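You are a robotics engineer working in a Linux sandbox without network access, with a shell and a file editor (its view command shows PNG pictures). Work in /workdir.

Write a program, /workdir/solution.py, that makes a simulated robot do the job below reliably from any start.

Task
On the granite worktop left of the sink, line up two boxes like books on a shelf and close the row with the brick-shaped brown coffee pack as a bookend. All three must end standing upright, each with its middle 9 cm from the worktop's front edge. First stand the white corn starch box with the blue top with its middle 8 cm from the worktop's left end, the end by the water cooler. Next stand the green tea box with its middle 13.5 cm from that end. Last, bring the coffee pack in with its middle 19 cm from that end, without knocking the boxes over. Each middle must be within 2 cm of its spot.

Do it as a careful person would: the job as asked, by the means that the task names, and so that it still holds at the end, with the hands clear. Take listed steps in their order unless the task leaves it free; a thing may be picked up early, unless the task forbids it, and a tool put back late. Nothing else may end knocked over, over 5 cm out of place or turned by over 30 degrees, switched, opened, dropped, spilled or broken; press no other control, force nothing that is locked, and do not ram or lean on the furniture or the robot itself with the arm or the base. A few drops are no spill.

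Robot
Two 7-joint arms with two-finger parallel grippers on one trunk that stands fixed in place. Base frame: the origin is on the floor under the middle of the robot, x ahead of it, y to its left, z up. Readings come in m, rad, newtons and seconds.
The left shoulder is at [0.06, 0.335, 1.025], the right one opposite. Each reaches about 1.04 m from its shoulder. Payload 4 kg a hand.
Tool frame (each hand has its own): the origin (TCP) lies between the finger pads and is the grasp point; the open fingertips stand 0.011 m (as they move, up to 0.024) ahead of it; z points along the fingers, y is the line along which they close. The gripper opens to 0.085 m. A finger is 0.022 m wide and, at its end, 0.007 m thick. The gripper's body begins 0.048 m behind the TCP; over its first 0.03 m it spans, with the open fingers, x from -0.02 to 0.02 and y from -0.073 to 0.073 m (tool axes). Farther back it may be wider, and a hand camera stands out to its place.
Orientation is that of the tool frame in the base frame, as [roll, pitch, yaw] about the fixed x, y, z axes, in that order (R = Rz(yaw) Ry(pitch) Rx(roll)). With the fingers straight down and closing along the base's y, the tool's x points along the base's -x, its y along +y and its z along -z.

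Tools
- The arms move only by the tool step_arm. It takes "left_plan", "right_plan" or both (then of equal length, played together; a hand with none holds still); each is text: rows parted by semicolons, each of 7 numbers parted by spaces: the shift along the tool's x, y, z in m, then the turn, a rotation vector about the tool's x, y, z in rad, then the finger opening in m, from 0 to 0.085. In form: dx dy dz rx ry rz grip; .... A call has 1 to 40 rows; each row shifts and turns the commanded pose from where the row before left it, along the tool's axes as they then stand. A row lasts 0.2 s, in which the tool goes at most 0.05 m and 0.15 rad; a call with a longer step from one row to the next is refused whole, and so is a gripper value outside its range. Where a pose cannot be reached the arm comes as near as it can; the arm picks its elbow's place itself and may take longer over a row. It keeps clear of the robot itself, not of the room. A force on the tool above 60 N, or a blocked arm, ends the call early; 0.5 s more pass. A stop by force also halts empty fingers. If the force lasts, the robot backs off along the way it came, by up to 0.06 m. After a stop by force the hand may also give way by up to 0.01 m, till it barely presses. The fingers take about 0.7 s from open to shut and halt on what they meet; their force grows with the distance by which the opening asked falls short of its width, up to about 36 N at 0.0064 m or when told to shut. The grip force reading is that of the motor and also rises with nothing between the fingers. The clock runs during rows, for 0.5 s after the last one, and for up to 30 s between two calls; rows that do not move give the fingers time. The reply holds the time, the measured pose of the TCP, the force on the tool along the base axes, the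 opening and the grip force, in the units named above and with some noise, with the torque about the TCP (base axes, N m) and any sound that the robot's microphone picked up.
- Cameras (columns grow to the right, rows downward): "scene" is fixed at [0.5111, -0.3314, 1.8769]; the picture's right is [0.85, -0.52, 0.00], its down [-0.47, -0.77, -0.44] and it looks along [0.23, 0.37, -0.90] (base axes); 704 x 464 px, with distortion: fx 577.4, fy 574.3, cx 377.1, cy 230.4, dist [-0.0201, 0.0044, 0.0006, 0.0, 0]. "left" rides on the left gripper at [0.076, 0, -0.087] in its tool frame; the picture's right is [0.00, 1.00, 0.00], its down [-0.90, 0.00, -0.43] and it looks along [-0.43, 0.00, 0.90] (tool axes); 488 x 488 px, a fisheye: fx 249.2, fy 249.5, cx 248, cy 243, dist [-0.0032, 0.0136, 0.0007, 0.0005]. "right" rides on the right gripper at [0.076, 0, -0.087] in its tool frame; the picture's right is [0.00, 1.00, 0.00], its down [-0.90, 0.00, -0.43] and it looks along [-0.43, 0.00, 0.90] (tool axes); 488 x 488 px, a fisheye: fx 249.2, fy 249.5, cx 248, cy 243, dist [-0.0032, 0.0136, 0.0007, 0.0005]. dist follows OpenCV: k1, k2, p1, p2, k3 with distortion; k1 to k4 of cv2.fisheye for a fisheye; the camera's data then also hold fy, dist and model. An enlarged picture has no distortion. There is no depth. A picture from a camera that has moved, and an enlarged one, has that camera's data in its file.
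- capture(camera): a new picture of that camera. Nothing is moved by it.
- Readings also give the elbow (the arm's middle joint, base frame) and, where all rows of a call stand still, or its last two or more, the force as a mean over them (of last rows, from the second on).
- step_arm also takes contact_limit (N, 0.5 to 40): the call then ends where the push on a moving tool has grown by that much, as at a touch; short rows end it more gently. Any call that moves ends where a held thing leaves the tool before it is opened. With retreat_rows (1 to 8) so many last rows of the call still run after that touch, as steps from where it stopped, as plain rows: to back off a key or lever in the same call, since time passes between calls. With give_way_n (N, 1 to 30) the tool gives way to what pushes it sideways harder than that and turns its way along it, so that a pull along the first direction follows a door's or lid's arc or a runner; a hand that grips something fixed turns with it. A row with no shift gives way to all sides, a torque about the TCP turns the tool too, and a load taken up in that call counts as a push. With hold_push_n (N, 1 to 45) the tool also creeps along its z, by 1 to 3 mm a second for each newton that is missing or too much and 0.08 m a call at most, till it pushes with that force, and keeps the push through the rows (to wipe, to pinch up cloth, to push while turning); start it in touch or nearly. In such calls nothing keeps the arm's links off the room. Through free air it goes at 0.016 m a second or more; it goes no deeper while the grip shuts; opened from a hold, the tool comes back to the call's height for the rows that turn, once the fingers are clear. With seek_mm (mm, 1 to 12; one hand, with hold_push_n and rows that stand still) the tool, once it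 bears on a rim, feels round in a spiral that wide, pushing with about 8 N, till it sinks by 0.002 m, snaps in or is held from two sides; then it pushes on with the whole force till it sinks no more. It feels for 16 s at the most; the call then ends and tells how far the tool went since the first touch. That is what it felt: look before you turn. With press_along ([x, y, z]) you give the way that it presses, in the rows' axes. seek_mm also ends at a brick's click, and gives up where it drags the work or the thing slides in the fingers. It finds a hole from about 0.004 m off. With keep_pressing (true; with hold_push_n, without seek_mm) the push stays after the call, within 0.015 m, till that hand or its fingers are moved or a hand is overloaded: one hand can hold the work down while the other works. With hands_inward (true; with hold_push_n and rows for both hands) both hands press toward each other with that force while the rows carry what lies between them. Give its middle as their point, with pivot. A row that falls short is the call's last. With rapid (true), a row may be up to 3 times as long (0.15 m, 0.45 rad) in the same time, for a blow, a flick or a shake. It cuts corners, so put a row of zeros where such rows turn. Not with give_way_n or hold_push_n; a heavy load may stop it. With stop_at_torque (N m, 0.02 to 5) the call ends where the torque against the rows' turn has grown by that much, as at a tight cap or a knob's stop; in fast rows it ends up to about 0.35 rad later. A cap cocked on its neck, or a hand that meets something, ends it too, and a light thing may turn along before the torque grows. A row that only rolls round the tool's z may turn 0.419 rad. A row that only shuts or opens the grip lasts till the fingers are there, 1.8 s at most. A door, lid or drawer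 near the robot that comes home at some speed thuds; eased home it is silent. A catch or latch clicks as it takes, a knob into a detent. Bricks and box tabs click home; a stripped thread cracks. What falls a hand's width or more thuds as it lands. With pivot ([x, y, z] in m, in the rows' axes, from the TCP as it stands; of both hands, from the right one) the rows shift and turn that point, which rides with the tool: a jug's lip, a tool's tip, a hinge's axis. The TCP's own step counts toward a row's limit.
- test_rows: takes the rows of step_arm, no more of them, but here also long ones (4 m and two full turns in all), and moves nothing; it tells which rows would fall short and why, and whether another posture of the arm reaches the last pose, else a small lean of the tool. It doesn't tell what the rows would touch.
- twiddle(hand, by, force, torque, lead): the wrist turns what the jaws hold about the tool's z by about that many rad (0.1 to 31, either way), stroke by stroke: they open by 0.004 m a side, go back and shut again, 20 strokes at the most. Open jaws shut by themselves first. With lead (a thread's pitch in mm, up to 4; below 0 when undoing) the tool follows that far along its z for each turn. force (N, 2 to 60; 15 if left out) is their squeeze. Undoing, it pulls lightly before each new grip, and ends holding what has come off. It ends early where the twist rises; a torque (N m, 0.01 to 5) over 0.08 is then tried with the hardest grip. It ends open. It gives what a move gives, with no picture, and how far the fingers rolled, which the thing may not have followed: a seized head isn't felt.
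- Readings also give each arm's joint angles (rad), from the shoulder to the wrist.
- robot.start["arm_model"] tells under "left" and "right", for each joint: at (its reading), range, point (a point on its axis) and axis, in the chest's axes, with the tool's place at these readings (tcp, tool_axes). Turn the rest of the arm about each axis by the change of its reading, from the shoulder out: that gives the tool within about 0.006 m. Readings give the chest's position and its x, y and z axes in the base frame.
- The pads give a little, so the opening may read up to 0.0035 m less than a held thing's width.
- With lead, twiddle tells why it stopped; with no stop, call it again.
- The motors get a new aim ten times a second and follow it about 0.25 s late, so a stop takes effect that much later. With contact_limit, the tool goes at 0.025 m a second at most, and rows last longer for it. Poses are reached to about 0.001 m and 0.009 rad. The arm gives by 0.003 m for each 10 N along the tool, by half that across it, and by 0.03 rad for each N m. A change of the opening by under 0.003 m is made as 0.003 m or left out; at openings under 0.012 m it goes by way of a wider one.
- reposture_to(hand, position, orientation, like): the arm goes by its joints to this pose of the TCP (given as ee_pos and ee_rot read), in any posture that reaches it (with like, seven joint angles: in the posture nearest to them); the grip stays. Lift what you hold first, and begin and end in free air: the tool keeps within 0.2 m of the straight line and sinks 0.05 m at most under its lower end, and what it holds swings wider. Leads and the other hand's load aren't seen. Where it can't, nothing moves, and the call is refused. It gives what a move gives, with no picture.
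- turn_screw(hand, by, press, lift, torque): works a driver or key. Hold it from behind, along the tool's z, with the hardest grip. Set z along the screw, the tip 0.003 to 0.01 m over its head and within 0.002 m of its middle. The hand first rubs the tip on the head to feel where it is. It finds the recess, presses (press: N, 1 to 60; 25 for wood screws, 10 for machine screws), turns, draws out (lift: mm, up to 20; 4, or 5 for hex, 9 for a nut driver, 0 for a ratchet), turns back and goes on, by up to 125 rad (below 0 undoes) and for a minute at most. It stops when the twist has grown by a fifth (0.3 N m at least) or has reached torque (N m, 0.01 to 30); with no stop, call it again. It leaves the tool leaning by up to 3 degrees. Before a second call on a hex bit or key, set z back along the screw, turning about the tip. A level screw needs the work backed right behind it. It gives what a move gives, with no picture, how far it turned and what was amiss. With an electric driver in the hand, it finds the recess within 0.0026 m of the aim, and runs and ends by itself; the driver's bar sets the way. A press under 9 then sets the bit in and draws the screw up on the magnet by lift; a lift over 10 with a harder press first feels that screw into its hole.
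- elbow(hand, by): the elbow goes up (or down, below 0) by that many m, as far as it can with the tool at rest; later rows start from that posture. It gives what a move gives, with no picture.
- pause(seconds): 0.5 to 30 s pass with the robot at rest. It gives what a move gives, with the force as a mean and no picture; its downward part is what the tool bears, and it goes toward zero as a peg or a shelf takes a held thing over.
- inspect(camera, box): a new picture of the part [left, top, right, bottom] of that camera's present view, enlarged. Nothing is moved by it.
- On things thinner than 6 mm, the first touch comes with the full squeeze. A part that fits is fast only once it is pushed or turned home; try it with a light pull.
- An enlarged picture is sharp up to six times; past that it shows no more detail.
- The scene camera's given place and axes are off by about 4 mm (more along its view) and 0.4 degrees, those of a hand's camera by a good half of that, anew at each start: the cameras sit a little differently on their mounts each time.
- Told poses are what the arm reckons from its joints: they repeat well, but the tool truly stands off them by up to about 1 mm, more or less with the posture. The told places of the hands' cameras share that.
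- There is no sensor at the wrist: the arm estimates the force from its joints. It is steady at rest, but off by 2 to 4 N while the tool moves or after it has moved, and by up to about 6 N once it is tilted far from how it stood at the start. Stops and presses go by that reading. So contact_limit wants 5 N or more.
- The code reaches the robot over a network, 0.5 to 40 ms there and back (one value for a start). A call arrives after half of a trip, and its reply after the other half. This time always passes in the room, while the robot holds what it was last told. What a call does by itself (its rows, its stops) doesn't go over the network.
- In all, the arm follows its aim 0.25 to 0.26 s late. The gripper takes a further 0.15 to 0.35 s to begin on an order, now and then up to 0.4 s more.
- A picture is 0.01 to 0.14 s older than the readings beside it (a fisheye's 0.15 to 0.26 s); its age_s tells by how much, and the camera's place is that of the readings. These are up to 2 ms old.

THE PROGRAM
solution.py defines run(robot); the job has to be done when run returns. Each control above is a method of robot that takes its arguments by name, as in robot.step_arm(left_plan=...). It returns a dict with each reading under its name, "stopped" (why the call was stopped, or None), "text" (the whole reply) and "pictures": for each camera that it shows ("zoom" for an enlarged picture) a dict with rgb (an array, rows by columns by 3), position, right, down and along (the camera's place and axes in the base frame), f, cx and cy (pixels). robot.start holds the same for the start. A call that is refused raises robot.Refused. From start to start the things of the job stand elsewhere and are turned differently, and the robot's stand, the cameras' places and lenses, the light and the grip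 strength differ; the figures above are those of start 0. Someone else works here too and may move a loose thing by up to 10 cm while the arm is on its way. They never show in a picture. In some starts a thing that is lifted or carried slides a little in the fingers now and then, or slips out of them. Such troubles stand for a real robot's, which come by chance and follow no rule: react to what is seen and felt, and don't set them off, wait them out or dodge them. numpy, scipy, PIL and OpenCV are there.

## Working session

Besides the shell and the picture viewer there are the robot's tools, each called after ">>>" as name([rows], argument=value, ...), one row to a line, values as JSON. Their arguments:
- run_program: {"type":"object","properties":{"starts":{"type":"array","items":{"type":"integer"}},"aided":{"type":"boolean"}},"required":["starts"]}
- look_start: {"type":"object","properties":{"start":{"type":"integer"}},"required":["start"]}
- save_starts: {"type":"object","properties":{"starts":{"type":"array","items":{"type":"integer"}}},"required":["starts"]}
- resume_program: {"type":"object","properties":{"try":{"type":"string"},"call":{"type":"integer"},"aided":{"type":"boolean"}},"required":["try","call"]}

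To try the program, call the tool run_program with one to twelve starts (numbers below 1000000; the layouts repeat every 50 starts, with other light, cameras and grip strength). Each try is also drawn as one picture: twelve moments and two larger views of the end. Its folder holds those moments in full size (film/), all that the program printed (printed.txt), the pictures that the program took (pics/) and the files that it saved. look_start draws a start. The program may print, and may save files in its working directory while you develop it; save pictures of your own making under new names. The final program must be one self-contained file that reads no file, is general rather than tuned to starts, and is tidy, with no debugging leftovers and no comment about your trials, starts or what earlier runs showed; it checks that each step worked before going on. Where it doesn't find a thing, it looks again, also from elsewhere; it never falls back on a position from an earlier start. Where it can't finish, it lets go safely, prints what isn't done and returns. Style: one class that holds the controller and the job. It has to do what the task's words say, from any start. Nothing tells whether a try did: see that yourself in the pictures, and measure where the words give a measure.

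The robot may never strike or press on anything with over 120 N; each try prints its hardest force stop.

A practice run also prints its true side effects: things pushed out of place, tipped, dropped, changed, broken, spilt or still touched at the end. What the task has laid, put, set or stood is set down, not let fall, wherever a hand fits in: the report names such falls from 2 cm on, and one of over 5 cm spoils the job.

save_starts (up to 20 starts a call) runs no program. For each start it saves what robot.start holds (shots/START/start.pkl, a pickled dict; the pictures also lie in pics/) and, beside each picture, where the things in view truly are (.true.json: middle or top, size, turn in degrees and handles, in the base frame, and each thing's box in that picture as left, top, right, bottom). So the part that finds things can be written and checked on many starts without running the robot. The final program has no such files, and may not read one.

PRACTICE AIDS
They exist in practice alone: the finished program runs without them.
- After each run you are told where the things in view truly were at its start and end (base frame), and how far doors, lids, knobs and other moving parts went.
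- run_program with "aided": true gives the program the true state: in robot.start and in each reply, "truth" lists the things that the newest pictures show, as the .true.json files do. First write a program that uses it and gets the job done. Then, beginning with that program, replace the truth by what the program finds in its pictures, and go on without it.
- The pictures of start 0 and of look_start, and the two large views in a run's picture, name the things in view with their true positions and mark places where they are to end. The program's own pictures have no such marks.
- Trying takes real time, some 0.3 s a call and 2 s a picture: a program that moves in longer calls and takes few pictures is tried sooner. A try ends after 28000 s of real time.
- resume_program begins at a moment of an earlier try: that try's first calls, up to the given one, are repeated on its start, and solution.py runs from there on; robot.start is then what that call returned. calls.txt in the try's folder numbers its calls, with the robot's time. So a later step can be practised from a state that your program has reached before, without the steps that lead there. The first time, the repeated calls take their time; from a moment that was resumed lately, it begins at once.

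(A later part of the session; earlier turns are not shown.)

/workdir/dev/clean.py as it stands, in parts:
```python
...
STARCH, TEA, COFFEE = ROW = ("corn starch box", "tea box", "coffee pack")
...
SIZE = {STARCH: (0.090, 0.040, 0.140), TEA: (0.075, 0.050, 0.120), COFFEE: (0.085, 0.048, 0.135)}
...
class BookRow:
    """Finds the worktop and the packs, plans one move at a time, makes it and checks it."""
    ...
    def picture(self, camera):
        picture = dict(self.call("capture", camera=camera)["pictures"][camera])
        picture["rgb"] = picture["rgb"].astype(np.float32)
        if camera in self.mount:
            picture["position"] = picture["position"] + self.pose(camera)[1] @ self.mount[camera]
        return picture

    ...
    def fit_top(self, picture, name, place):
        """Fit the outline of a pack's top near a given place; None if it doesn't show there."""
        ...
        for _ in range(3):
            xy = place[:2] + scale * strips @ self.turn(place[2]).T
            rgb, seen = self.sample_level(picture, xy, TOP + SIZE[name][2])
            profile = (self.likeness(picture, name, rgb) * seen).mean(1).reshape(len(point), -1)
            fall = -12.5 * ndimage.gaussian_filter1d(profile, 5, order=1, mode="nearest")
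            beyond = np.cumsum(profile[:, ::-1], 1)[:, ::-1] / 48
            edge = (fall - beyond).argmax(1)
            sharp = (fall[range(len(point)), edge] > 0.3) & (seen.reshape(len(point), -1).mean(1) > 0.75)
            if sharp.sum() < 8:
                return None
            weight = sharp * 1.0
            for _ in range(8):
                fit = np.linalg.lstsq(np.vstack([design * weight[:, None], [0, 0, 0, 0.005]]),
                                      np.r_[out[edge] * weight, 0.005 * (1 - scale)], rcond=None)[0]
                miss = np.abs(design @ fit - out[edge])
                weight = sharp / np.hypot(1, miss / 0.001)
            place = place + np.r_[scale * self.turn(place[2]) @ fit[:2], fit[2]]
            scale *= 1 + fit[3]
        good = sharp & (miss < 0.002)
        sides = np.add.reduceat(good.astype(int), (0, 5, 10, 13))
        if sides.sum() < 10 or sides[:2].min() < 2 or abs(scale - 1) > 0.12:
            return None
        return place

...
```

```bash
cd /workdir; for s in 2 4 6; do echo == $s; grep -E "CORNER|VIEW|SHIFT|TRUTH|NEAR.*False|TAKE" runs/008_start$s/events.txt | cut -c1-170; done
```

```text
== 2
  19.6 #9 CORNER [0.6798 0.2135 0.    ] {'left': array([-1.2, -0.8,  2.8]), 'right': array([1.2, 0.4, 1.4])}
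  23.4 #13 VIEW right [('corn s', '+7.8 -0.7 +0.6deg'), ('tea bo', '+7.9 +1.3 +0.4deg'), ('coffee', '+5.8 +0.4 -0.2deg')]
  25.8 #15 VIEW right [('corn s', '-0.5 -0.2 -0.0deg'), ('tea bo', '-0.8 -0.4 -0.0deg'), ('coffee', '-3.5 +1.5 +1.4deg')]
  25.8 #15 SHIFT corn s right p70 in21 dr20 lane0.090 lift0.012 ->0.080 +24/+16 cost 0.85
  39.7 #24 TAKE corn starch box True 0.0395 8.5 asked 0.0365
  41.0 #25 TRUTH corn starch box [0.737, -0.13, 0.97] 0.0 -> [0.737, -0.129, 0.983] 0.0 0
  47.9 #26 TRUTH corn starch box [0.737, -0.129, 0.983] 0.0 -> [0.769, 0.134, 0.979] 0.0 1
  51.1 #28 TRUTH corn starch box [0.769, 0.134, 0.979] 0.0 -> [0.768, 0.134, 0.971] 0.0 1
  58.5 #33 VIEW right [('corn s', '-4.9 -1.0 -0.0deg')]
  71.4 #35 VIEW right [('tea bo', '+0.2 +0.2 +0.6deg'), ('coffee', '-0.7 -0.7 -0.1deg')]
  71.4 #35 SHIFT coffee right p50 in18 dr20 lane0.090 lift0.012 ->0.520 +16/+16 cost 0.24
  92.8 #42 TAKE coffee pack True 0.0475 11.8 asked 0.0435
  94.2 #43 TRUTH coffee pack [0.837, -0.277, 0.968] 0.0 -> [0.838, -0.275, 0.981] 1.0 1
  97.8 #44 TRUTH coffee pack [0.838, -0.275, 0.981] 1.0 -> [0.771, -0.305, 0.98] 1.0 1
 101.2 #46 TRUTH coffee pack [0.771, -0.305, 0.98] 1.0 -> [0.771, -0.305, 0.968] 1.0 0
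 106.7 #50 VIEW right [('tea bo', '-2.4 -1.2 -0.1deg'), ('coffee', '-4.2 -0.7 -0.6deg')]
 112.3 #52 VIEW right [('tea bo', '+3.5 +2.1 -0.1deg')]
 112.3 #52 SHIFT tea bo right p70 in21 dr20 lane0.090 lift0.012 ->0.220 +24/+16 cost 0.41
 128.3 #59 TAKE tea box True 0.0513 10.2 asked 0.0475
 129.6 #60 TRUTH tea box [0.872, -0.196, 0.96] 0.0 -> [0.873, -0.196, 0.973] 0.0 0
 136.3 #61 TRUTH tea box [0.873, -0.196, 0.973] 0.0 -> [0.768, -0.004, 0.972] 0.0 0
 139.6 #63 TRUTH tea box [0.768, -0.004, 0.972] 0.0 -> [0.768, -0.005, 0.96] 0.0 0
 145.7 #67 VIEW right [('corn s', '-1.2 -1.4 -0.0deg'), ('tea bo', '+0.3 -0.2 -0.5deg')]
 145.7 #67 SHIFT tea bo right p90 in-3 dr28 lane0.090 lift0.012 ->0.146 +24/+5 cost 1.90
 164.1 #78 TAKE tea box True 0.049 9.0 asked 0.0455
 165.4 #79 TRUTH tea box [0.769, -0.005, 0.96] 0.0 -> [0.768, -0.005, 0.972] 0.0 0
 167.9 #80 TRUTH tea box [0.768, -0.005, 0.972] 0.0 -> [0.766, 0.068, 0.972] 1.0 0
 171.2 #82 TRUTH tea box [0.766, 0.068, 0.972] 1.0 -> [0.766, 0.068, 0.96] 1.0 0
 178.2 #86 VIEW right [('corn s', '-1.6 +0.3 -0.1deg'), ('tea bo', '-0.5 +0.9 -0.2deg')]
 183.9 #88 VIEW right [('coffee', '-2.6 -2.6 -0.4deg')]
 183.9 #88 SHIFT coffee right p60 in18 dr20 lane0.090 lift0.012 ->0.240 +24/+10 cost 0.57
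 198.8 #95 TAKE coffee pack True 0.0475 11.7 asked 0.0435
 199.9 #96 TRUTH coffee pack [0.771, -0.307, 0.968] 1.0 -> [0.77, -0.307, 0.979] 1.0 0
 206.8 #97 TRUTH coffee pack [0.77, -0.307, 0.979] 1.0 -> [0.771, -0.026, 0.977] 1.0 1
 209.7 #99 TRUTH coffee pack [0.771, -0.026, 0.977] 1.0 -> [0.772, -0.026, 0.968] 1.0 1
 215.0 #103 VIEW right [('corn s', '-3.4 -3.9 +0.4deg'), ('tea bo', '-2.7 -2.9 -0.7deg'), ('coffee', '-4.1 -3.0 -0.8deg')]
== 4
  19.2 #9 CORNER [0.628  0.2645 0.    ] {'left': array([1.8, 0. , 2.4]), 'right': array([ 0.4,  1.2, -3.2])}
  22.9 #13 VIEW right [('tea bo', '+4.8 +0.1 +0.5deg'), ('coffee', '+2.4 -0.7 -0.3deg')]
  28.6 #17 VIEW left [('corn s', '+4.0 -0.1 +0.3deg'), ('tea bo', '+5.4 -0.9 +0.3deg')]
  29.9 #19 VIEW left [('corn s', '-0.3 -2.2 -0.1deg'), ('tea bo', '+0.1 -2.5 -0.0deg')]
  29.9 #19 SHIFT corn s left p50 in18 dr20 lane0.090 lift0.012 ->0.080 +24/+16 cost 0.42
  45.0 #28 TAKE corn starch box True 0.0397 9.2 asked 0.0365
  46.1 #29 TRUTH corn starch box [0.786, -0.014, 0.97] 0.0 -> [0.787, -0.014, 0.981] 0.0 0
  52.2 #30 TRUTH corn starch box [0.787, -0.014, 0.981] 0.0 -> [0.727, 0.183, 0.97] 0.0 0
  60.7 #37 VIEW left [('corn s', '-2.1 +1.8 +0.2deg')]
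  71.2 #40 VIEW right [('tea bo', '+4.7 -2.4 +0.2deg'), ('coffee', '+1.5 -1.2 -0.4deg')]
  71.2 #40 SHIFT tea bo right p70 in21 dr20 lane0.090 lift0.012 ->0.240 +24/+16 cost 0.46
  88.4 #47 TAKE tea box True 0.0508 13.1 asked 0.0475
  89.7 #48 TRUTH tea box [0.846, -0.139, 0.96] 0.0 -> [0.846, -0.138, 0.973] 1.0 0
  97.4 #49 TRUTH tea box [0.846, -0.138, 0.973] 1.0 -> [0.729, 0.024, 0.96] 0.0 0
 107.7 #56 VIEW right [('corn s', '+4.2 +0.2 +0.8deg'), ('tea bo', '+4.1 -1.5 +0.1deg')]
 116.1 #60 VIEW left [('corn s', '+1.7 +1.4 +0.4deg'), ('tea bo', '+3.4 +1.0 +0.4deg')]
 116.1 #60 SHIFT corn s left p50 in18 dr20 lane0.090 lift0.012 ->0.080 +24/+16 cost 0.13
 130.4 #69 TAKE corn starch box True 0.0397 9.0 asked 0.0365
 131.6 #70 TRUTH corn starch box [0.727, 0.184, 0.97] 0.0 -> [0.728, 0.184, 0.981] 0.0 1
 132.8 #71 TRUTH corn starch box [0.728, 0.184, 0.981] 0.0 -> [0.719, 0.184, 0.981] 0.0 0
 136.0 #73 TRUTH corn starch box [0.719, 0.184, 0.981] 0.0 -> [0.718, 0.183, 0.97] 0.0 0
 141.6 #77 VIEW left [('corn s', '-0.2 +0.4 -0.3deg'), ('tea bo', '+1.6 +0.7 +0.6deg')]
 144.1 #79 VIEW left [('corn s', '+0.2 -0.4 +0.7deg'), ('tea bo', '+2.5 +0.2 +0.3deg')]
 144.1 #79 SHIFT tea bo left p90 in3 dr28 lane0.090 lift0.012 ->0.146 +24/+5 cost 1.87
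 161.2 #88 TAKE tea box True 0.0491 9.3 asked 0.0465
 162.4 #89 TRUTH tea box [0.73, 0.024, 0.96] 0.0 -> [0.731, 0.024, 0.97] 0.0 0
 165.5 #90 TRUTH tea box [0.731, 0.024, 0.97] 0.0 -> [0.716, 0.117, 0.971] 0.0 0
 168.6 #92 TRUTH tea box [0.716, 0.117, 0.971] 0.0 -> [0.715, 0.117, 0.961] 0.0 2
 171.9 #94 TRUTH tea box [0.715, 0.117, 0.961] 0.0 -> [0.713, 0.117, 0.96] 0.0 0
 177.8 #97 VIEW left [('corn s', '+0.0 +0.5 -0.1deg'), ('tea bo', '+0.8 +1.0 +0.0deg')]
 189.4 #101 VIEW right [('coffee', '+4.7 -2.3 -0.6deg')]
 189.4 #101 SHIFT coffee right p70 in21 dr20 lane0.090 lift0.012 ->0.240 +24/+10 cost 0.86
 204.5 #108 TAKE coffee pack True 0.0508 22.9 asked 0.0435
 205.6 #109 TRUTH coffee pack [0.849, -0.318, 0.968] 0.0 -> [0.849, -0.318, 0.978] 0.0 0
 214.3 #110 TRUTH coffee pack [0.849, -0.318, 0.978] 0.0 -> [0.709, -0.062, 0.968] 0.0 2
 216.8 #111 TRUTH coffee pack [0.709, -0.062, 0.968] 0.0 -> [0.709, 0.028, 0.968] 0.0 1
 225.6 #118 VIEW right [('corn s', '+1.1 -3.3 -0.2deg'), ('tea bo', '+0.9 -2.8 -0.7deg'), ('coffee', '-0.7 -2.5 -1.1deg')]
== 6
  18.9 #9 CORNER [ 0.7332  0.3108 -0.0089] {'left': array([-3.4, -0.4,  5.4]), 'right': array([ 0. ,  3.8, -0.6])}
  24.4 #13 VIEW right [('corn s', '+5.5 -2.3 +1.2deg'), ('tea bo', '+4.8 -0.7 +1.0deg'), ('coffee', '+3.0 -0.6 -0.3deg')]
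  31.7 #16 VIEW left [('corn s', '+1.8 -0.8 -0.4deg'), ('tea bo', '+1.6 -0.5 -0.0deg')]
  31.7 #16 SHIFT corn s left p70 in21 dr20 lane0.090 lift0.012 ->0.080 +24/+16 cost 0.27
  44.9 #23 TAKE corn starch box True 0.0395 7.2 asked 0.0375
  46.3 #24 TRUTH corn starch box [0.778, 0.065, 0.97] 0.0 -> [0.778, 0.067, 0.982] -1.0 1
  51.4 #25 TRUTH corn starch box [0.778, 0.067, 0.982] -1.0 -> [0.818, 0.231, 0.981] 0.0 1
  55.1 #27 TRUTH corn starch box [0.818, 0.231, 0.981] 0.0 -> [0.818, 0.232, 0.97] 0.0 0
  60.7 #31 VIEW left [('corn s', '-0.8 -1.2 -0.6deg')]
  79.6 #35 VIEW left [('tea bo', '+4.2 -3.0 +0.1deg'), ('coffee', '+4.1 -2.5 -0.5deg')]
  79.6 #35 SHIFT tea bo left p80 in21 dr28 lane0.090 lift0.012 ->0.220 +24/+16 cost 0.48
  98.9 #44 TAKE tea box True 0.0496 8.1 asked 0.0465
 100.2 #45 TRUTH tea box [0.778, -0.074, 0.96] 0.0 -> [0.78, -0.075, 0.973] 0.0 0
 105.1 #46 TRUTH tea box [0.78, -0.075, 0.973] 0.0 -> [0.817, 0.092, 0.973] 0.0 0
 108.9 #48 TRUTH tea box [0.817, 0.092, 0.973] 0.0 -> [0.817, 0.092, 0.96] 0.0 0
 116.2 #52 VIEW left [('corn s', '+0.5 -3.6 -0.4deg'), ('tea bo', '+0.5 -1.7 -0.6deg')]
 116.2 #52 SHIFT tea bo left p90 in-3 dr28 lane0.090 lift0.012 ->0.146 +24/+5 cost 1.84
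 133.2 #61 TAKE tea box True 0.0496 8.3 asked 0.0465
 134.6 #62 TRUTH tea box [0.817, 0.092, 0.96] 0.0 -> [0.816, 0.091, 0.973] 0.0 0
 137.1 #63 TRUTH tea box [0.816, 0.091, 0.973] 0.0 -> [0.811, 0.164, 0.961] -1.0 2
 148.7 #70 VIEW left [('corn s', '-1.5 -2.2 -0.4deg'), ('tea bo', '-1.6 -1.2 +0.4deg')]
 148.7 #70 SHIFT tea bo left p90 in-6 dr28 lane0.090 lift0.012 ->0.145 +8/+5 cost 2.91
 174.6 #79 TAKE tea box True 0.0496 7.3 asked 0.0465
 176.4 #80 TRUTH tea box [0.812, 0.165, 0.96] -1.0 -> [0.806, 0.165, 0.961] 0.0 0
 177.8 #81 TRUTH tea box [0.806, 0.165, 0.961] 0.0 -> [0.814, 0.166, 0.961] 0.0 0
 189.1 #88 VIEW left [('corn s', '-0.4 -1.9 -0.7deg'), ('tea bo', '-1.1 -0.8 -0.6deg')]
```

```bash
cd /workdir; grep -E " step l|repo l" runs/008_start0/events.txt | cut -c1-150 | head -60; cat dev/sheet.py
```

```text
   8.5 #1 repo l [0.5796 0.39   1.1298] j [-0.173, 0.194, -0.023, 1.463, -0.065, 1.056, 0.168] el [0.14 0.35 1.44] F [-0.1, -1.9, -1.6] w 0.0853 0.0
   9.2 #2 step l [0.5797 0.39   1.13  ] j [-0.173, 0.194, -0.023, 1.463, -0.065, 1.056, 0.168] el [0.14 0.35 1.44] F [-0.1, -1.9, -1.7] w 0.0853 0.1
  19.6 #8 step l [0.6614 0.2459 1.1207] j [0.166, 0.407, -0.035, 1.196, 0.131, 1.121, -0.276] el [0.22 0.31 1.41] F [-0.6, -0.4, -1.1] w 0.0853 0.2
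  21.6 #11 step l [0.5789 0.3901 1.1285] j [-0.18, 0.188, -0.026, 1.475, -0.073, 1.044, 0.176] el [0.14 0.35 1.44] F [-0.4, -1.3, -1.0] w 0.0853 0.2
  33.2 #18 step l [0.737  0.0038 1.1312] j [0.757, 0.574, 0.183, 1.223, 0.731, 0.66, -1.077] el [0.23 0.18 1.38] F [0.1, -1.6, -1.1] w 0.0853 0.0
  34.7 #20 step l [7.9400e-01 5.0000e-04 1.1201e+00] j [0.733, 0.684, 0.241, 1.14, 0.778, 0.546, -1.127] el [0.26 0.15 1.35] F [-0.2, -2.7, -1.8] w 0.
  37.5 #21 step l [ 7.9250e-01 -4.0000e-04  1.0695e+00] j [0.785, 0.731, 0.325, 1.236, 0.876, 0.445, -1.307] el [0.26 0.13 1.34] F [-0.4, -1.6, -0.4] 
  43.0 #23 step l [0.7924 0.     1.0207] j [0.852, 0.796, 0.454, 1.314, 0.934, 0.318, -1.459] el [0.26 0.11 1.32] F [-0.9, -1.8, -2.3] w 0.0565 0.1
  45.0 #26 step l [7.9260e-01 5.0000e-04 1.0211e+00] j [0.852, 0.796, 0.454, 1.312, 0.934, 0.318, -1.459] el [0.26 0.11 1.32] F [-1.1, -1.2, -1.7] w 0
  46.1 #27 step l [7.9420e-01 2.0000e-04 1.0313e+00] j [0.829, 0.782, 0.415, 1.293, 0.916, 0.347, -1.415] el [0.27 0.11 1.32] F [0.6, -1.8, -5.4] w 0.
  52.8 #28 step l [0.7407 0.2325 1.0322] j [0.951, 0.7, 1.131, 1.859, 1.023, -0.408, -1.517] el [0.23 0.11 1.34] F [0.4, -2.6, -3.9] w 0.0396 6.4
  56.0 #30 step l [0.7415 0.2332 1.0213] j [0.958, 0.745, 1.164, 1.871, 0.983, -0.456, -1.51] el [0.23 0.1  1.33] F [-0.4, -2.1, -2.9] w 0.0396 7.2
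  57.1 #31 step l [0.7415 0.2331 1.0201] j [0.958, 0.749, 1.166, 1.873, 0.977, -0.457, -1.508] el [0.23 0.1  1.33] F [-0.6, -1.8, -1.4] w 0.0565 0.0
  60.2 #32 step l [0.7403 0.233  1.1201] j [0.946, 0.499, 1.065, 1.721, 1.789, -0.264, -2.152] el [0.19 0.17 1.39] F [0.7, -1.1, -1.6] w 0.0565 0.1
  61.2 #33 step l [0.684  0.2325 1.1301] j [1.197, 0.454, 1.349, 1.792, 2.065, -0.393, -2.407] el [0.14 0.16 1.4 ] F [0.6, -2.7, -2.7] w 0.0853 0.1
  68.4 #35 step l [0.5795 0.3892 1.1308] j [0.792, 0.414, 1.431, 1.487, 2.471, -1.244, -2.485] el [0.19 0.21 1.41] F [0.4, -1.1, -0.2] w 0.0853 0.2
  78.7 #36 repo l [0.5806 0.39   1.13  ] j [-0.194, 0.195, -0.052, 1.461, -0.054, 1.054, 0.159] el [0.14 0.35 1.44] F [-1.8, -0.5, -2.0] w 0.0853 0.0
  83.4 #37 step l [ 0.7222 -0.0946  1.1322] j [0.848, 0.714, 0.105, 0.962, 0.766, 0.862, -1.122] el [0.25 0.13 1.34] F [-0.2, -1.2, -1.4] w 0.0853 0.0
  90.8 #39 step l [ 0.7899 -0.0951  1.1204] j [0.935, 0.838, 0.382, 1.031, 1.033, 0.583, -1.504] el [0.25 0.08 1.31] F [0.8, -3.9, -2.6] w 0.0745 0.1
  94.4 #40 step l [ 0.7912 -0.0938  1.049 ] j [0.993, 0.923, 0.504, 1.131, 1.117, 0.471, -1.733] el [0.25 0.05 1.28] F [0.8, -3.1, -1.1] w 0.0745 0.0
 100.0 #42 step l [ 0.7918 -0.0941  1.0008] j [1.038, 1.004, 0.599, 1.173, 1.171, 0.403, -1.897] el [0.25 0.03 1.25] F [0.0, -3.2, -1.6] w 0.0745 0.0
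 102.7 #45 step l [ 0.7917 -0.0941  1.0013] j [1.038, 1.004, 0.599, 1.173, 1.171, 0.403, -1.897] el [0.25 0.03 1.25] F [0.2, -3.0, -0.9] w 0.0497 10.0
 103.8 #46 step l [ 0.7911 -0.0932  1.0119] j [1.038, 0.986, 0.597, 1.176, 1.169, 0.407, -1.885] el [0.24 0.03 1.25] F [0.6, -2.8, -3.0] w 0.0497 9.5
 109.2 #47 step l [0.7531 0.0941 1.013 ] j [0.749, 0.681, 0.332, 1.77, 2.332, 0.529, -2.786] el [0.26 0.15 1.35] F [-0.1, -2.4, -3.5] w 0.0497 10.2
 112.5 #49 step l [0.7535 0.0947 1.0019] j [0.689, 0.695, 0.243, 1.773, 2.334, 0.586, -2.761] el [0.27 0.16 1.35] F [1.1, -1.2, 0.5] w 0.0497 10.2
 113.7 #50 step l [0.7531 0.0943 0.9995] j [0.688, 0.698, 0.239, 1.775, 2.335, 0.585, -2.763] el [0.27 0.16 1.35] F [1.0, -2.6, -2.5] w 0.0662 0.0
 118.1 #51 step l [0.7532 0.0947 1.1195] j [0.84, 0.522, 0.466, 1.653, 1.876, 0.328, -2.264] el [0.21 0.18 1.39] F [0.7, -3.0, -1.3] w 0.0662 0.1
 119.8 #52 step l [0.6839 0.0941 1.13  ] j [0.599, 0.351, 0.049, 1.587, 0.963, 0.536, -1.243] el [0.18 0.25 1.42] F [-0.3, -0.9, -1.6] w 0.0853 0.1
 122.9 #54 step l [0.7218 0.0943 1.1204] j [0.709, 0.597, 0.162, 1.902, 2.426, 0.99, -2.813] el [0.24 0.18 1.37] F [2.2, -4.3, -2.2] w 0.0745 0.0
 126.4 #55 step l [0.7213 0.0948 1.0493] j [0.648, 0.75, 0.077, 1.937, 2.48, 1.169, -2.906] el [0.29 0.16 1.33] F [2.5, -5.0, -1.3] w 0.0745 0.1
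 132.8 #57 step l [0.7217 0.0953 0.9917] j [0.525, 0.897, -0.098, 1.93, 2.531, 1.358, -2.899] el [0.35 0.17 1.29] F [1.2, -3.9, -1.5] w 0.0745 0.0
 134.6 #60 step l [0.7215 0.0951 0.9915] j [0.527, 0.897, -0.096, 1.93, 2.531, 1.358, -2.899] el [0.35 0.17 1.29] F [0.7, -4.4, -1.5] w 0.0497 7.0
 135.7 #61 step l [0.7215 0.0951 0.9915] j [0.527, 0.897, -0.098, 1.93, 2.531, 1.358, -2.899] el [0.35 0.17 1.29] F [0.9, -4.1, -1.6] w 0.0551 0.0
 136.8 #62 step l [0.7214 0.0951 0.9916] j [0.527, 0.897, -0.098, 1.93, 2.531, 1.358, -2.899] el [0.35 0.17 1.29] F [0.9, -4.3, -1.4] w 0.0493 10.5
 138.1 #63 step l [0.7219 0.0946 1.0035] j [0.517, 0.86, -0.105, 1.937, 2.536, 1.323, -2.887] el [0.34 0.18 1.3 ] F [1.4, -3.2, -2.3] w 0.0493 11.1
 141.4 #64 step l [0.7219 0.1668 1.0048] j [0.251, 0.853, -0.258, 2.053, 2.721, 1.417, -2.861] el [0.37 0.26 1.3 ] F [1.6, -4.1, -2.2] w 0.0493 9.9
 145.0 #66 step l [0.7217 0.1672 0.9919] j [0.251, 0.89, -0.255, 2.051, 2.731, 1.454, -2.875] el [0.38 0.25 1.29] F [0.1, -2.3, -1.3] w 0.0493 10.0
 146.1 #67 step l [0.7216 0.167  0.9905] j [0.253, 0.894, -0.253, 2.051, 2.731, 1.456, -2.875] el [0.38 0.25 1.29] F [2.2, -2.9, -1.2] w 0.0547 0.1
 150.1 #68 step l [0.7217 0.1663 1.1194] j [0.223, 0.574, -0.293, 2.016, 2.623, 1.138, -2.728] el [0.28 0.28 1.38] F [2.1, -2.4, -1.1] w 0.0547 0.1
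 152.2 #69 step l [0.6802 0.1672 1.1296] j [0.016, 0.321, -0.539, 1.691, 1.229, 0.574, -1.346] el [0.19 0.33 1.43] F [0.3, -1.1, -1.5] w 0.085 0.2
 157.8 #71 step l [0.5797 0.3899 1.1297] j [-0.946, 0.382, -1.157, 1.443, 0.435, 1.108, -0.216] el [0.14 0.46 1.42] F [0.9, -0.7, -2.1] w 0.085 0.0
 161.3 #72 repo l [0.5795 0.3894 1.1302] j [-0.188, 0.194, -0.038, 1.464, -0.07, 1.054, 0.173] el [0.14 0.35 1.44] F [-0.2, -0.4, -1.4] w 0.085 0.0
 207.2 #91 step l [0.6842 0.0567 1.1288] j [0.73, 0.403, 0.136, 1.513, 0.915, 0.586, -1.248] el [0.19 0.22 1.41] F [-0.5, -0.7, -1.1] w 0.085 0.1
 211.2 #93 step l [0.7423 0.0551 1.1191] j [0.85, 0.67, 0.335, 1.784, 2.382, 0.883, -2.84] el [0.24 0.14 1.35] F [2.4, -3.7, -1.9] w 0.072 0.0
 214.1 #94 step l [0.7428 0.0551 1.065 ] j [0.745, 0.764, 0.176, 1.806, 2.424, 1.038, -2.868] el [0.28 0.14 1.33] F [0.3, -4.2, -1.4] w 0.072 0.1
 217.8 #96 step l [0.7424 0.055  1.0345] j [0.693, 0.829, 0.094, 1.81, 2.445, 1.131, -2.887] el [0.3  0.14 1.31] F [0.9, -2.4, -0.7] w 0.072 0.0
 220.6 #98 step l [0.743  0.0551 1.1209] j [0.698, 0.656, 0.105, 1.775, 2.381, 0.974, -2.73] el [0.26 0.17 1.36] F [2.3, -3.5, -2.3] w 0.072 0.1
 222.8 #99 step l [0.6844 0.0549 1.1297] j [0.522, 0.414, -0.173, 1.499, 1.08, 0.681, -1.347] el [0.21 0.25 1.41] F [0.8, -2.3, -1.7] w 0.085 0.1
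 225.7 #101 step l [0.7382 0.0537 1.1195] j [0.639, 0.648, 0.009, 1.787, 2.388, 1.007, -2.684] el [0.27 0.18 1.36] F [1.7, -4.4, -0.9] w 0.072 0.2
 228.4 #102 step l [0.7368 0.0541 1.0651] j [0.628, 0.754, -0.01, 1.82, 2.438, 1.117, -2.779] el [0.3  0.16 1.33] F [2.4, -3.6, -1.3] w 0.072 0.0
 232.2 #104 step l [0.7364 0.054  1.0345] j [0.639, 0.822, 0.005, 1.827, 2.461, 1.178, -2.847] el [0.31 0.15 1.31] F [1.7, -5.1, -1.0] w 0.072 0.1
 234.0 #107 step l [0.7363 0.0541 1.0347] j [0.639, 0.822, 0.005, 1.827, 2.461, 1.178, -2.848] el [0.31 0.15 1.31] F [1.6, -4.7, -1.1] w 0.0475 19.8
 235.0 #108 step l [0.7379 0.0532 1.0379] j [0.637, 0.815, 0.003, 1.82, 2.456, 1.164, -2.836] el [0.31 0.15 1.31] F [1.2, -2.8, -3.6] w 0.0475 20.5
 240.1 #109 step l [0.7385 0.1234 1.0397] j [0.44, 0.778, -0.108, 1.937, 2.583, 1.239, -2.847] el [0.33 0.21 1.32] F [1.7, -2.9, -4.8] w 0.0475 20.2
 242.1 #111 step l [0.7388 0.1237 1.0349] j [0.438, 0.792, -0.108, 1.937, 2.59, 1.253, -2.857] el [0.33 0.21 1.32] F [1.1, -4.8, -2.4] w 0.0475 20.0
 243.2 #112 step l [0.7386 0.1235 1.0337] j [0.438, 0.794, -0.108, 1.937, 2.59, 1.255, -2.857] el [0.33 0.21 1.32] F [1.4, -4.1, -2.1] w 0.0641 0.0
 245.9 #113 step l [0.7384 0.1231 1.1202] j [0.435, 0.606, -0.115, 1.901, 2.519, 1.065, -2.726] el [0.28 0.23 1.37] F [2.0, -3.8, -1.9] w 0.0641 0.0
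 248.2 #114 step l [0.6842 0.1238 1.1294] j [0.356, 0.332, -0.206, 1.625, 1.087, 0.557, -1.299] el [0.19 0.29 1.42] F [-0.1, -1.9, -3.1] w 0.0853 0.1
 249.8 #116 step l [0.6841 0.178  1.1304] j [0.234, 0.276, -0.195, 1.7, 1.035, 0.44, -1.197] el [0.17 0.31 1.43] F [1.3, -1.7, -2.7] w 0.0853 0.1
 252.2 #118 step l [0.5799 0.3896 1.131 ] j [-0.689, 0.258, -0.707, 1.447, 0.171, 1.061, -0.01] el [0.13 0.4  1.43] F [-1.4, -0.6, -2.0] w 0.0853 0.0
import pickle,sys,cv2,numpy as np
log=pickle.load(open(sys.argv[1]+'/log.pkl','rb')); idx=[int(a) for a in sys.argv[2:]]
ims=[]
for i in idx:
    r=log[i]; p=list(r['pictures'].values())[0]; im=cv2.resize(p['rgb'][...,::-1].copy(),(488,488)); cv2.putText(im,f"{i} {r['tag']}",(5,20),0,.6,(0,255,255),2); ims.append(im)
while len(ims)%4: ims.append(ims[0]*0)
cv2.imwrite('/tmp/a.png',np.vstack([np.hstack(ims[k:k+4]) for k in range(0,len(ims),4)]))
```

```bash
cd /workdir/dev && cat > sheet.py <<'E'
import pickle,sys,cv2,numpy as np
def sheet(items,path='/tmp/a.png',cols=4):
    ims=[]
    for r in items:
        im=cv2.resize(r['pic']['rgb'][...,::-1].copy(),(488,488)); cv2.putText(im,f"{r['n']} {r['tag']}",(5,20),0,.6,(0,255,255),2); ims.append(im)
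    while len(ims)%cols: ims.append(ims[0]*0)
    cv2.imwrite(path,np.vstack([np.hstack(ims[k:k+cols]) for k in range(0,len(ims),cols)]))
if __name__=='__main__':
    items=[]
    for a in sys.argv[1:]:
        d,ns=a.split(':'); log=pickle.load(open(f'/workdir/runs/{d}/log.pkl','rb'))
        items+=[r for r in log if str(r['n']) in ns.split(',')]
    sheet(items,cols=3)
E
python sheet.py 008_start3:92,94,90 008_start0:92,95,97
cat > tn.py <<'E'
import sys,glob,pickle; sys.path.insert(0,'/workdir/dev')
from clean import *
class R: start={}
b=BookRow(R)
for d in sorted(sum([glob.glob('/workdir/runs/'+a) for a in sys.argv[1:]],[])):
    log=pickle.load(open(d+'/log.pkl','rb')); k=0
    for r in log:
        if not r['tag'].startswith('near') or r['cam']=='scene': continue
        name=r['tag'][5:]; h=r['cam']; p,A=r['pose'][h]; pic=dict(r['pic']); pic['rgb']=pic['rgb'].astype(np.float32); pic['position']=pic['position']+A@r['mount'][h]
        b.corner=r['corner']; f=b.fit_top(pic,name,r['places'][name]); t=r['truth'][name]
        k+=1
        if k>26: break
        if name==COFFEE or f is None or np.abs(f[:2]-t['centre'][:2]).max()>.004: print(d[-10:],r['n'],name[:6],'pitch %.0f dz %.0f'%(np.degrees(np.arccos(-A[2,2])),1e3*(p[2]-.9-SIZE[name][2])),None if f is None else np.round([*(1e3*(f[:2]-t['centre'][:2])),np.degrees(f[2])-t['yaw']],1), np.round(1e3*(r['places'][name][:2]-t['centre'][:2]),1))
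E
python tn.py '008*'
```

```text
008_start0 58 tea bo pitch 90 dz -28 [4.1 1.  0.8] [-3.9  0.1]
008_start0 77 coffee pitch 50 dz 29 [-0.1 -0.3  0.2] [0.  0.5]
008_start0 79 coffee pitch 50 dz -20 [-0.8 -0.6  0. ] [0.  0.5]
008_start0 95 coffee pitch 90 dz 30 [ 0.3 -1.   0.1] [0.  0.5]
008_start0 97 coffee pitch 90 dz -1 None [0.  0.5]
008_start0 103 coffee pitch 90 dz 30 [ 0.4 -0.8  0. ] [-2.  -1.7]
008_start0 105 coffee pitch 90 dz -1 [ 0.1  1.5 -0.3] [-2.  -1.7]
008_start2 38 coffee pitch 50 dz 29 [-1.3 -0.9  0.3] [-0.7 -0.7]
008_start2 40 coffee pitch 50 dz -21 [-1.   1.1  0.3] [-0.7 -0.7]
008_start2 91 coffee pitch 60 dz 30 [-2.3  0.5  0. ] [-2.6 -2.6]
008_start2 93 coffee pitch 60 dz -19 [-2.8 -1.   0.1] [-2.6 -2.6]
008_start3 60 tea bo pitch 90 dz -29 [-4.9 -1.   0.9] [0.4 0.1]
008_start3 77 coffee pitch 50 dz 28 [-0.3 -0.7  0.3] [ 1.6 -0.4]
008_start3 79 coffee pitch 50 dz -21 [-0.7 -0.3  0.3] [ 1.6 -0.4]
008_start3 92 coffee pitch 90 dz 29 [-2.4 -0.3  0.4] [ 0.1 -1.5]
008_start3 94 coffee pitch 90 dz -1 None [ 0.1 -1.5]
008_start3 100 coffee pitch 90 dz 29 [-1.1 -0.1  0.3] [ 0.2 -0.8]
008_start3 102 coffee pitch 90 dz -1 None [ 0.2 -0.8]
008_start3 108 coffee pitch 90 dz 30 [-2.1 -0.2  0.1] [ 0.1 -0.5]
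008_start3 110 coffee pitch 90 dz -1 None [ 0.1 -0.5]
008_start3 116 coffee pitch 90 dz 30 [-1.2 -0.3  0.3] [-4.5  0.6]
008_start3 118 coffee pitch 90 dz -0 None [-4.5  0.6]
008_start3 124 coffee pitch 90 dz 29 [-1.   0.1  0.1] [-0.9  0.6]
008_start3 126 coffee pitch 90 dz -1 None [-0.9  0.6]
008_start3 132 coffee pitch 90 dz 30 [-2.7 -0.2  0.2] [-3.6  1.9]
008_start3 134 coffee pitch 90 dz -0 None [-3.6  1.9]
008_start3 140 coffee pitch 90 dz 30 [-2.2  0.2  0.2] [ 0.2 -0.5]
008_start3 142 coffee pitch 90 dz -3 None [ 0.2 -0.5]
008_start3 148 coffee pitch 90 dz 29 [-1.4 -0.4  0.3] [-0.6  0.3]
008_start3 150 coffee pitch 90 dz -1 None [-0.6  0.3]
008_start3 156 coffee pitch 90 dz 29 [-1.5 -0.1  0.4] [-1.4 -0.3]
008_start3 158 coffee pitch 90 dz -1 None [-1.4 -0.3]
008_start4 104 coffee pitch 70 dz 30 [ 0.1 -1.8 -0.3] [ 4.7 -2.3]
008_start4 106 coffee pitch 70 dz -20 [-0.7 -1.7 -0.2] [ 4.7 -2.3]
008_start5 58 tea bo pitch 90 dz -28 [-5.5 -0.4 -0.1] [-4.2  0.1]
008_start5 75 coffee pitch 70 dz 30 [-1.6  0.   0.2] [-1.9 -1.2]
008_start5 77 coffee pitch 70 dz -19 [-2.4 -0.6  0.1] [-1.9 -1.2]
008_start5 94 coffee pitch 90 dz 29 [-2.3  0.4 -0.6] [0.1 0.7]
008_start5 96 coffee pitch 90 dz -1 None [0.1 0.7]
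008_start5 102 coffee pitch 90 dz 30 [-2.3 -0.6  0.1] [-0.1 -1.3]
008_start5 104 coffee pitch 90 dz -1 [-4.1  0.4  1. ] [-0.1 -1.3]
```

View /tmp/a.png

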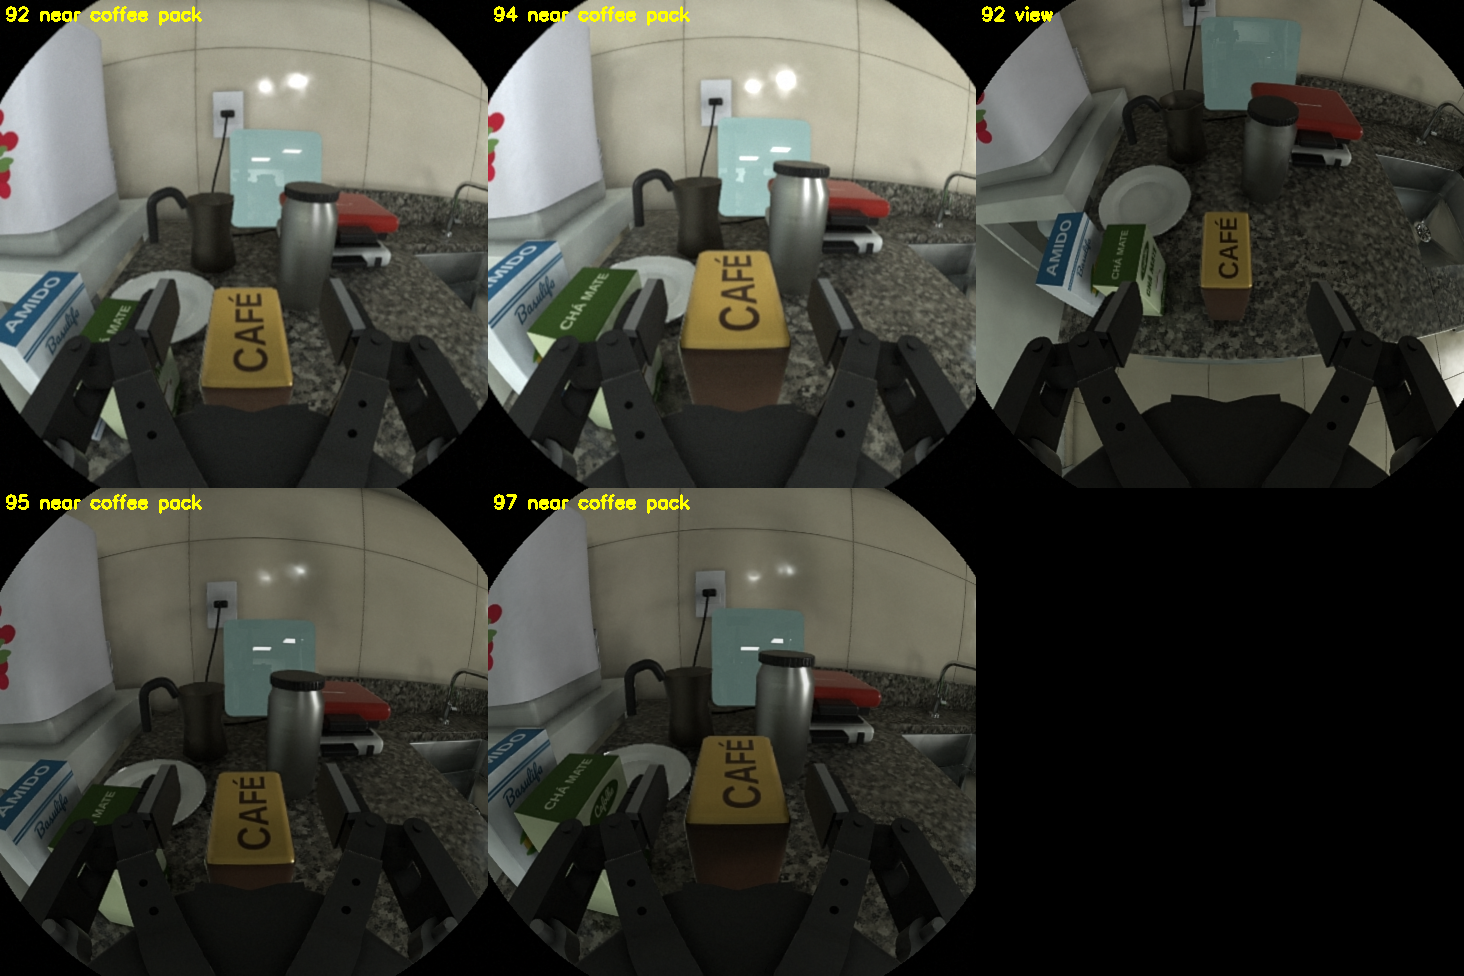

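```bash
cd /workdir/dev && cat > tn2.py <<'E'
import sys,glob,pickle; sys.path.insert(0,'/workdir/dev')
src=open('clean.py').read().replace("            if sharp.sum() < 8:\n","            print('   ',sharp*1,np.round(out[edge]*1e3,1),np.round(fall[range(len(point)), edge],2),round(scale,3))\n            if sharp.sum() < 8:\n").replace("        if sides.sum() < 10","        print(sides,scale,picture['granite'])\n        if sides.sum() < 10")
exec(src)
np.set_printoptions(linewidth=250)
class R: start={}
b=BookRow(R)
for a in sys.argv[1:]:
    d,ns=a.split(':'); log=pickle.load(open(f'/workdir/runs/{d}/log.pkl','rb'))
    for r in log:
        if str(r['n']) not in ns.split(','): continue
        name=r['tag'][5:]; h=r['cam']; p,A=r['pose'][h]; pic=dict(r['pic']); pic['rgb']=pic['rgb'].astype(np.float32); pic['position']=pic['position']+A@r['mount'][h]
        b.corner=r['corner']; print(r['n'],b.fit_top(pic,name,r['places'][name]),r['truth'][name]['centre'])
E
python tn2.py 008_start3:92,94 008_start0:97
```

```text
    [1 1 1 1 1 1 1 1 1 1 1 1 1 1 1 1] [-3.2 -3.2 -3.7 -4.2 -4.  -2.  -1.5 -1.2 -1.  -0.7 -0.2  0.3  0.3 -4.  -4.7 -5. ] [0.87 0.81 0.79 0.79 0.67 0.75 0.81 0.84 0.88 0.8  0.78 0.87 0.84 0.5  0.64 0.61] 1.0
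    [1 1 1 1 1 1 1 1 1 1 1 1 1 1 1 1] [-1.  -0.7 -0.7 -1.  -1.  -1.  -1.  -1.  -1.  -0.7  0.5  0.8  0.8  0.8  0.8  0.5] [0.86 0.78 0.77 0.76 0.71 0.71 0.8  0.82 0.86 0.84 0.82 0.87 0.83 0.52 0.61 0.58] 0.931
    [1 1 1 1 1 1 1 1 1 1 1 1 1 1 1 1] [-1.2 -1.  -1.  -1.  -0.7 -0.7 -0.7 -1.  -1.  -1.   0.8  1.   0.8  0.8  0.8  0.5] [0.86 0.79 0.77 0.76 0.7  0.71 0.8  0.82 0.86 0.85 0.82 0.85 0.83 0.52 0.61 0.58] 0.93
[5 5 3 3] 0.9310375984358661 [43.688477 46.546875 36.      ]
92 [0.7156302  0.02473085 0.00654289] [0.718, 0.025, 0.967]
    [1 1 1 1 1 1 1 1 1 0 1 1 1 0 1 1] [-3.5 -4.5 -4.7 -5.  -5.2 -1.5 -2.2 -1.7 -1.2  2.3  0.   0.3  0.5 -4.  -4.7 -6.5] [0.74 0.64 0.62 0.63 0.48 0.8  0.65 0.66 0.62 0.27 0.6  0.59 0.59 0.21 0.3  0.33] 1.0
    [1 1 1 1 1 1 1 1 1 1 1 1 1 0 0 1] [ 0.  -0.7 -0.5 -0.2 -0.2 -0.2 -1.5 -1.7 -1.5 -1.5  0.5  0.5  0.5  4.3  4.   2.3] [0.76 0.64 0.6  0.61 0.59 0.82 0.61 0.65 0.64 0.56 0.57 0.56 0.56 0.24 0.26 0.31] 0.903
    [1 1 1 1 1 1 1 1 1 1 1 1 1 0 0 1] [ 0.5 -0.2 -0.2 -0.2  0.   0.8 -0.2 -0.5 -0.2  0.   0.   0.   0.   7.5  7.3  5.5] [0.78 0.62 0.6  0.6  0.59 0.83 0.6  0.65 0.63 0.58 0.57 0.56 0.55 0.24 0.26 0.31] 0.874
[5 5 3 0] 0.8745809473983348 [57.796875 64.75     46.476562]
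94 None [0.718, 0.025, 0.967]
    [1 1 1 1 1 1 1 1 1 1 1 1 1 1 1 1] [-1.  -2.2 -2.  -2.2 -2.2 -3.5 -4.2 -3.5 -3.5 -0.2 -0.5 -0.5 -0.2 -4.7  0.   0. ] [0.87 0.74 0.69 0.69 0.55 0.77 0.81 0.79 0.6  0.45 0.72 0.76 0.77 0.41 0.41 0.37] 1.0
    [1 1 1 1 1 1 1 1 1 1 1 1 1 1 1 1] [-0.5 -1.2 -0.5 -0.2  0.3 -0.2 -2.  -1.7 -2.   0.5  0.5  0.3  0.3  5.8  5.8  6.5] [0.85 0.72 0.69 0.65 0.61 0.74 0.8  0.78 0.69 0.48 0.72 0.72 0.76 0.36 0.41 0.35] 0.927
    [1 1 1 1 1 1 1 1 1 1 1 1 1 1 1 1] [-1.  -1.5 -1.  -0.7 -0.5 -2.7 -4.  -3.7 -4.2 -1.5  0.8  0.3  0.3  0.5  0.5  0.8] [0.84 0.74 0.67 0.68 0.55 0.74 0.8  0.8  0.62 0.47 0.73 0.74 0.74 0.34 0.41 0.32] 0.985
[5 1 3 3] 0.985151658218133 [27.703125 30.875    21.625   ]
97 None [0.77, 0.055, 0.967]
```

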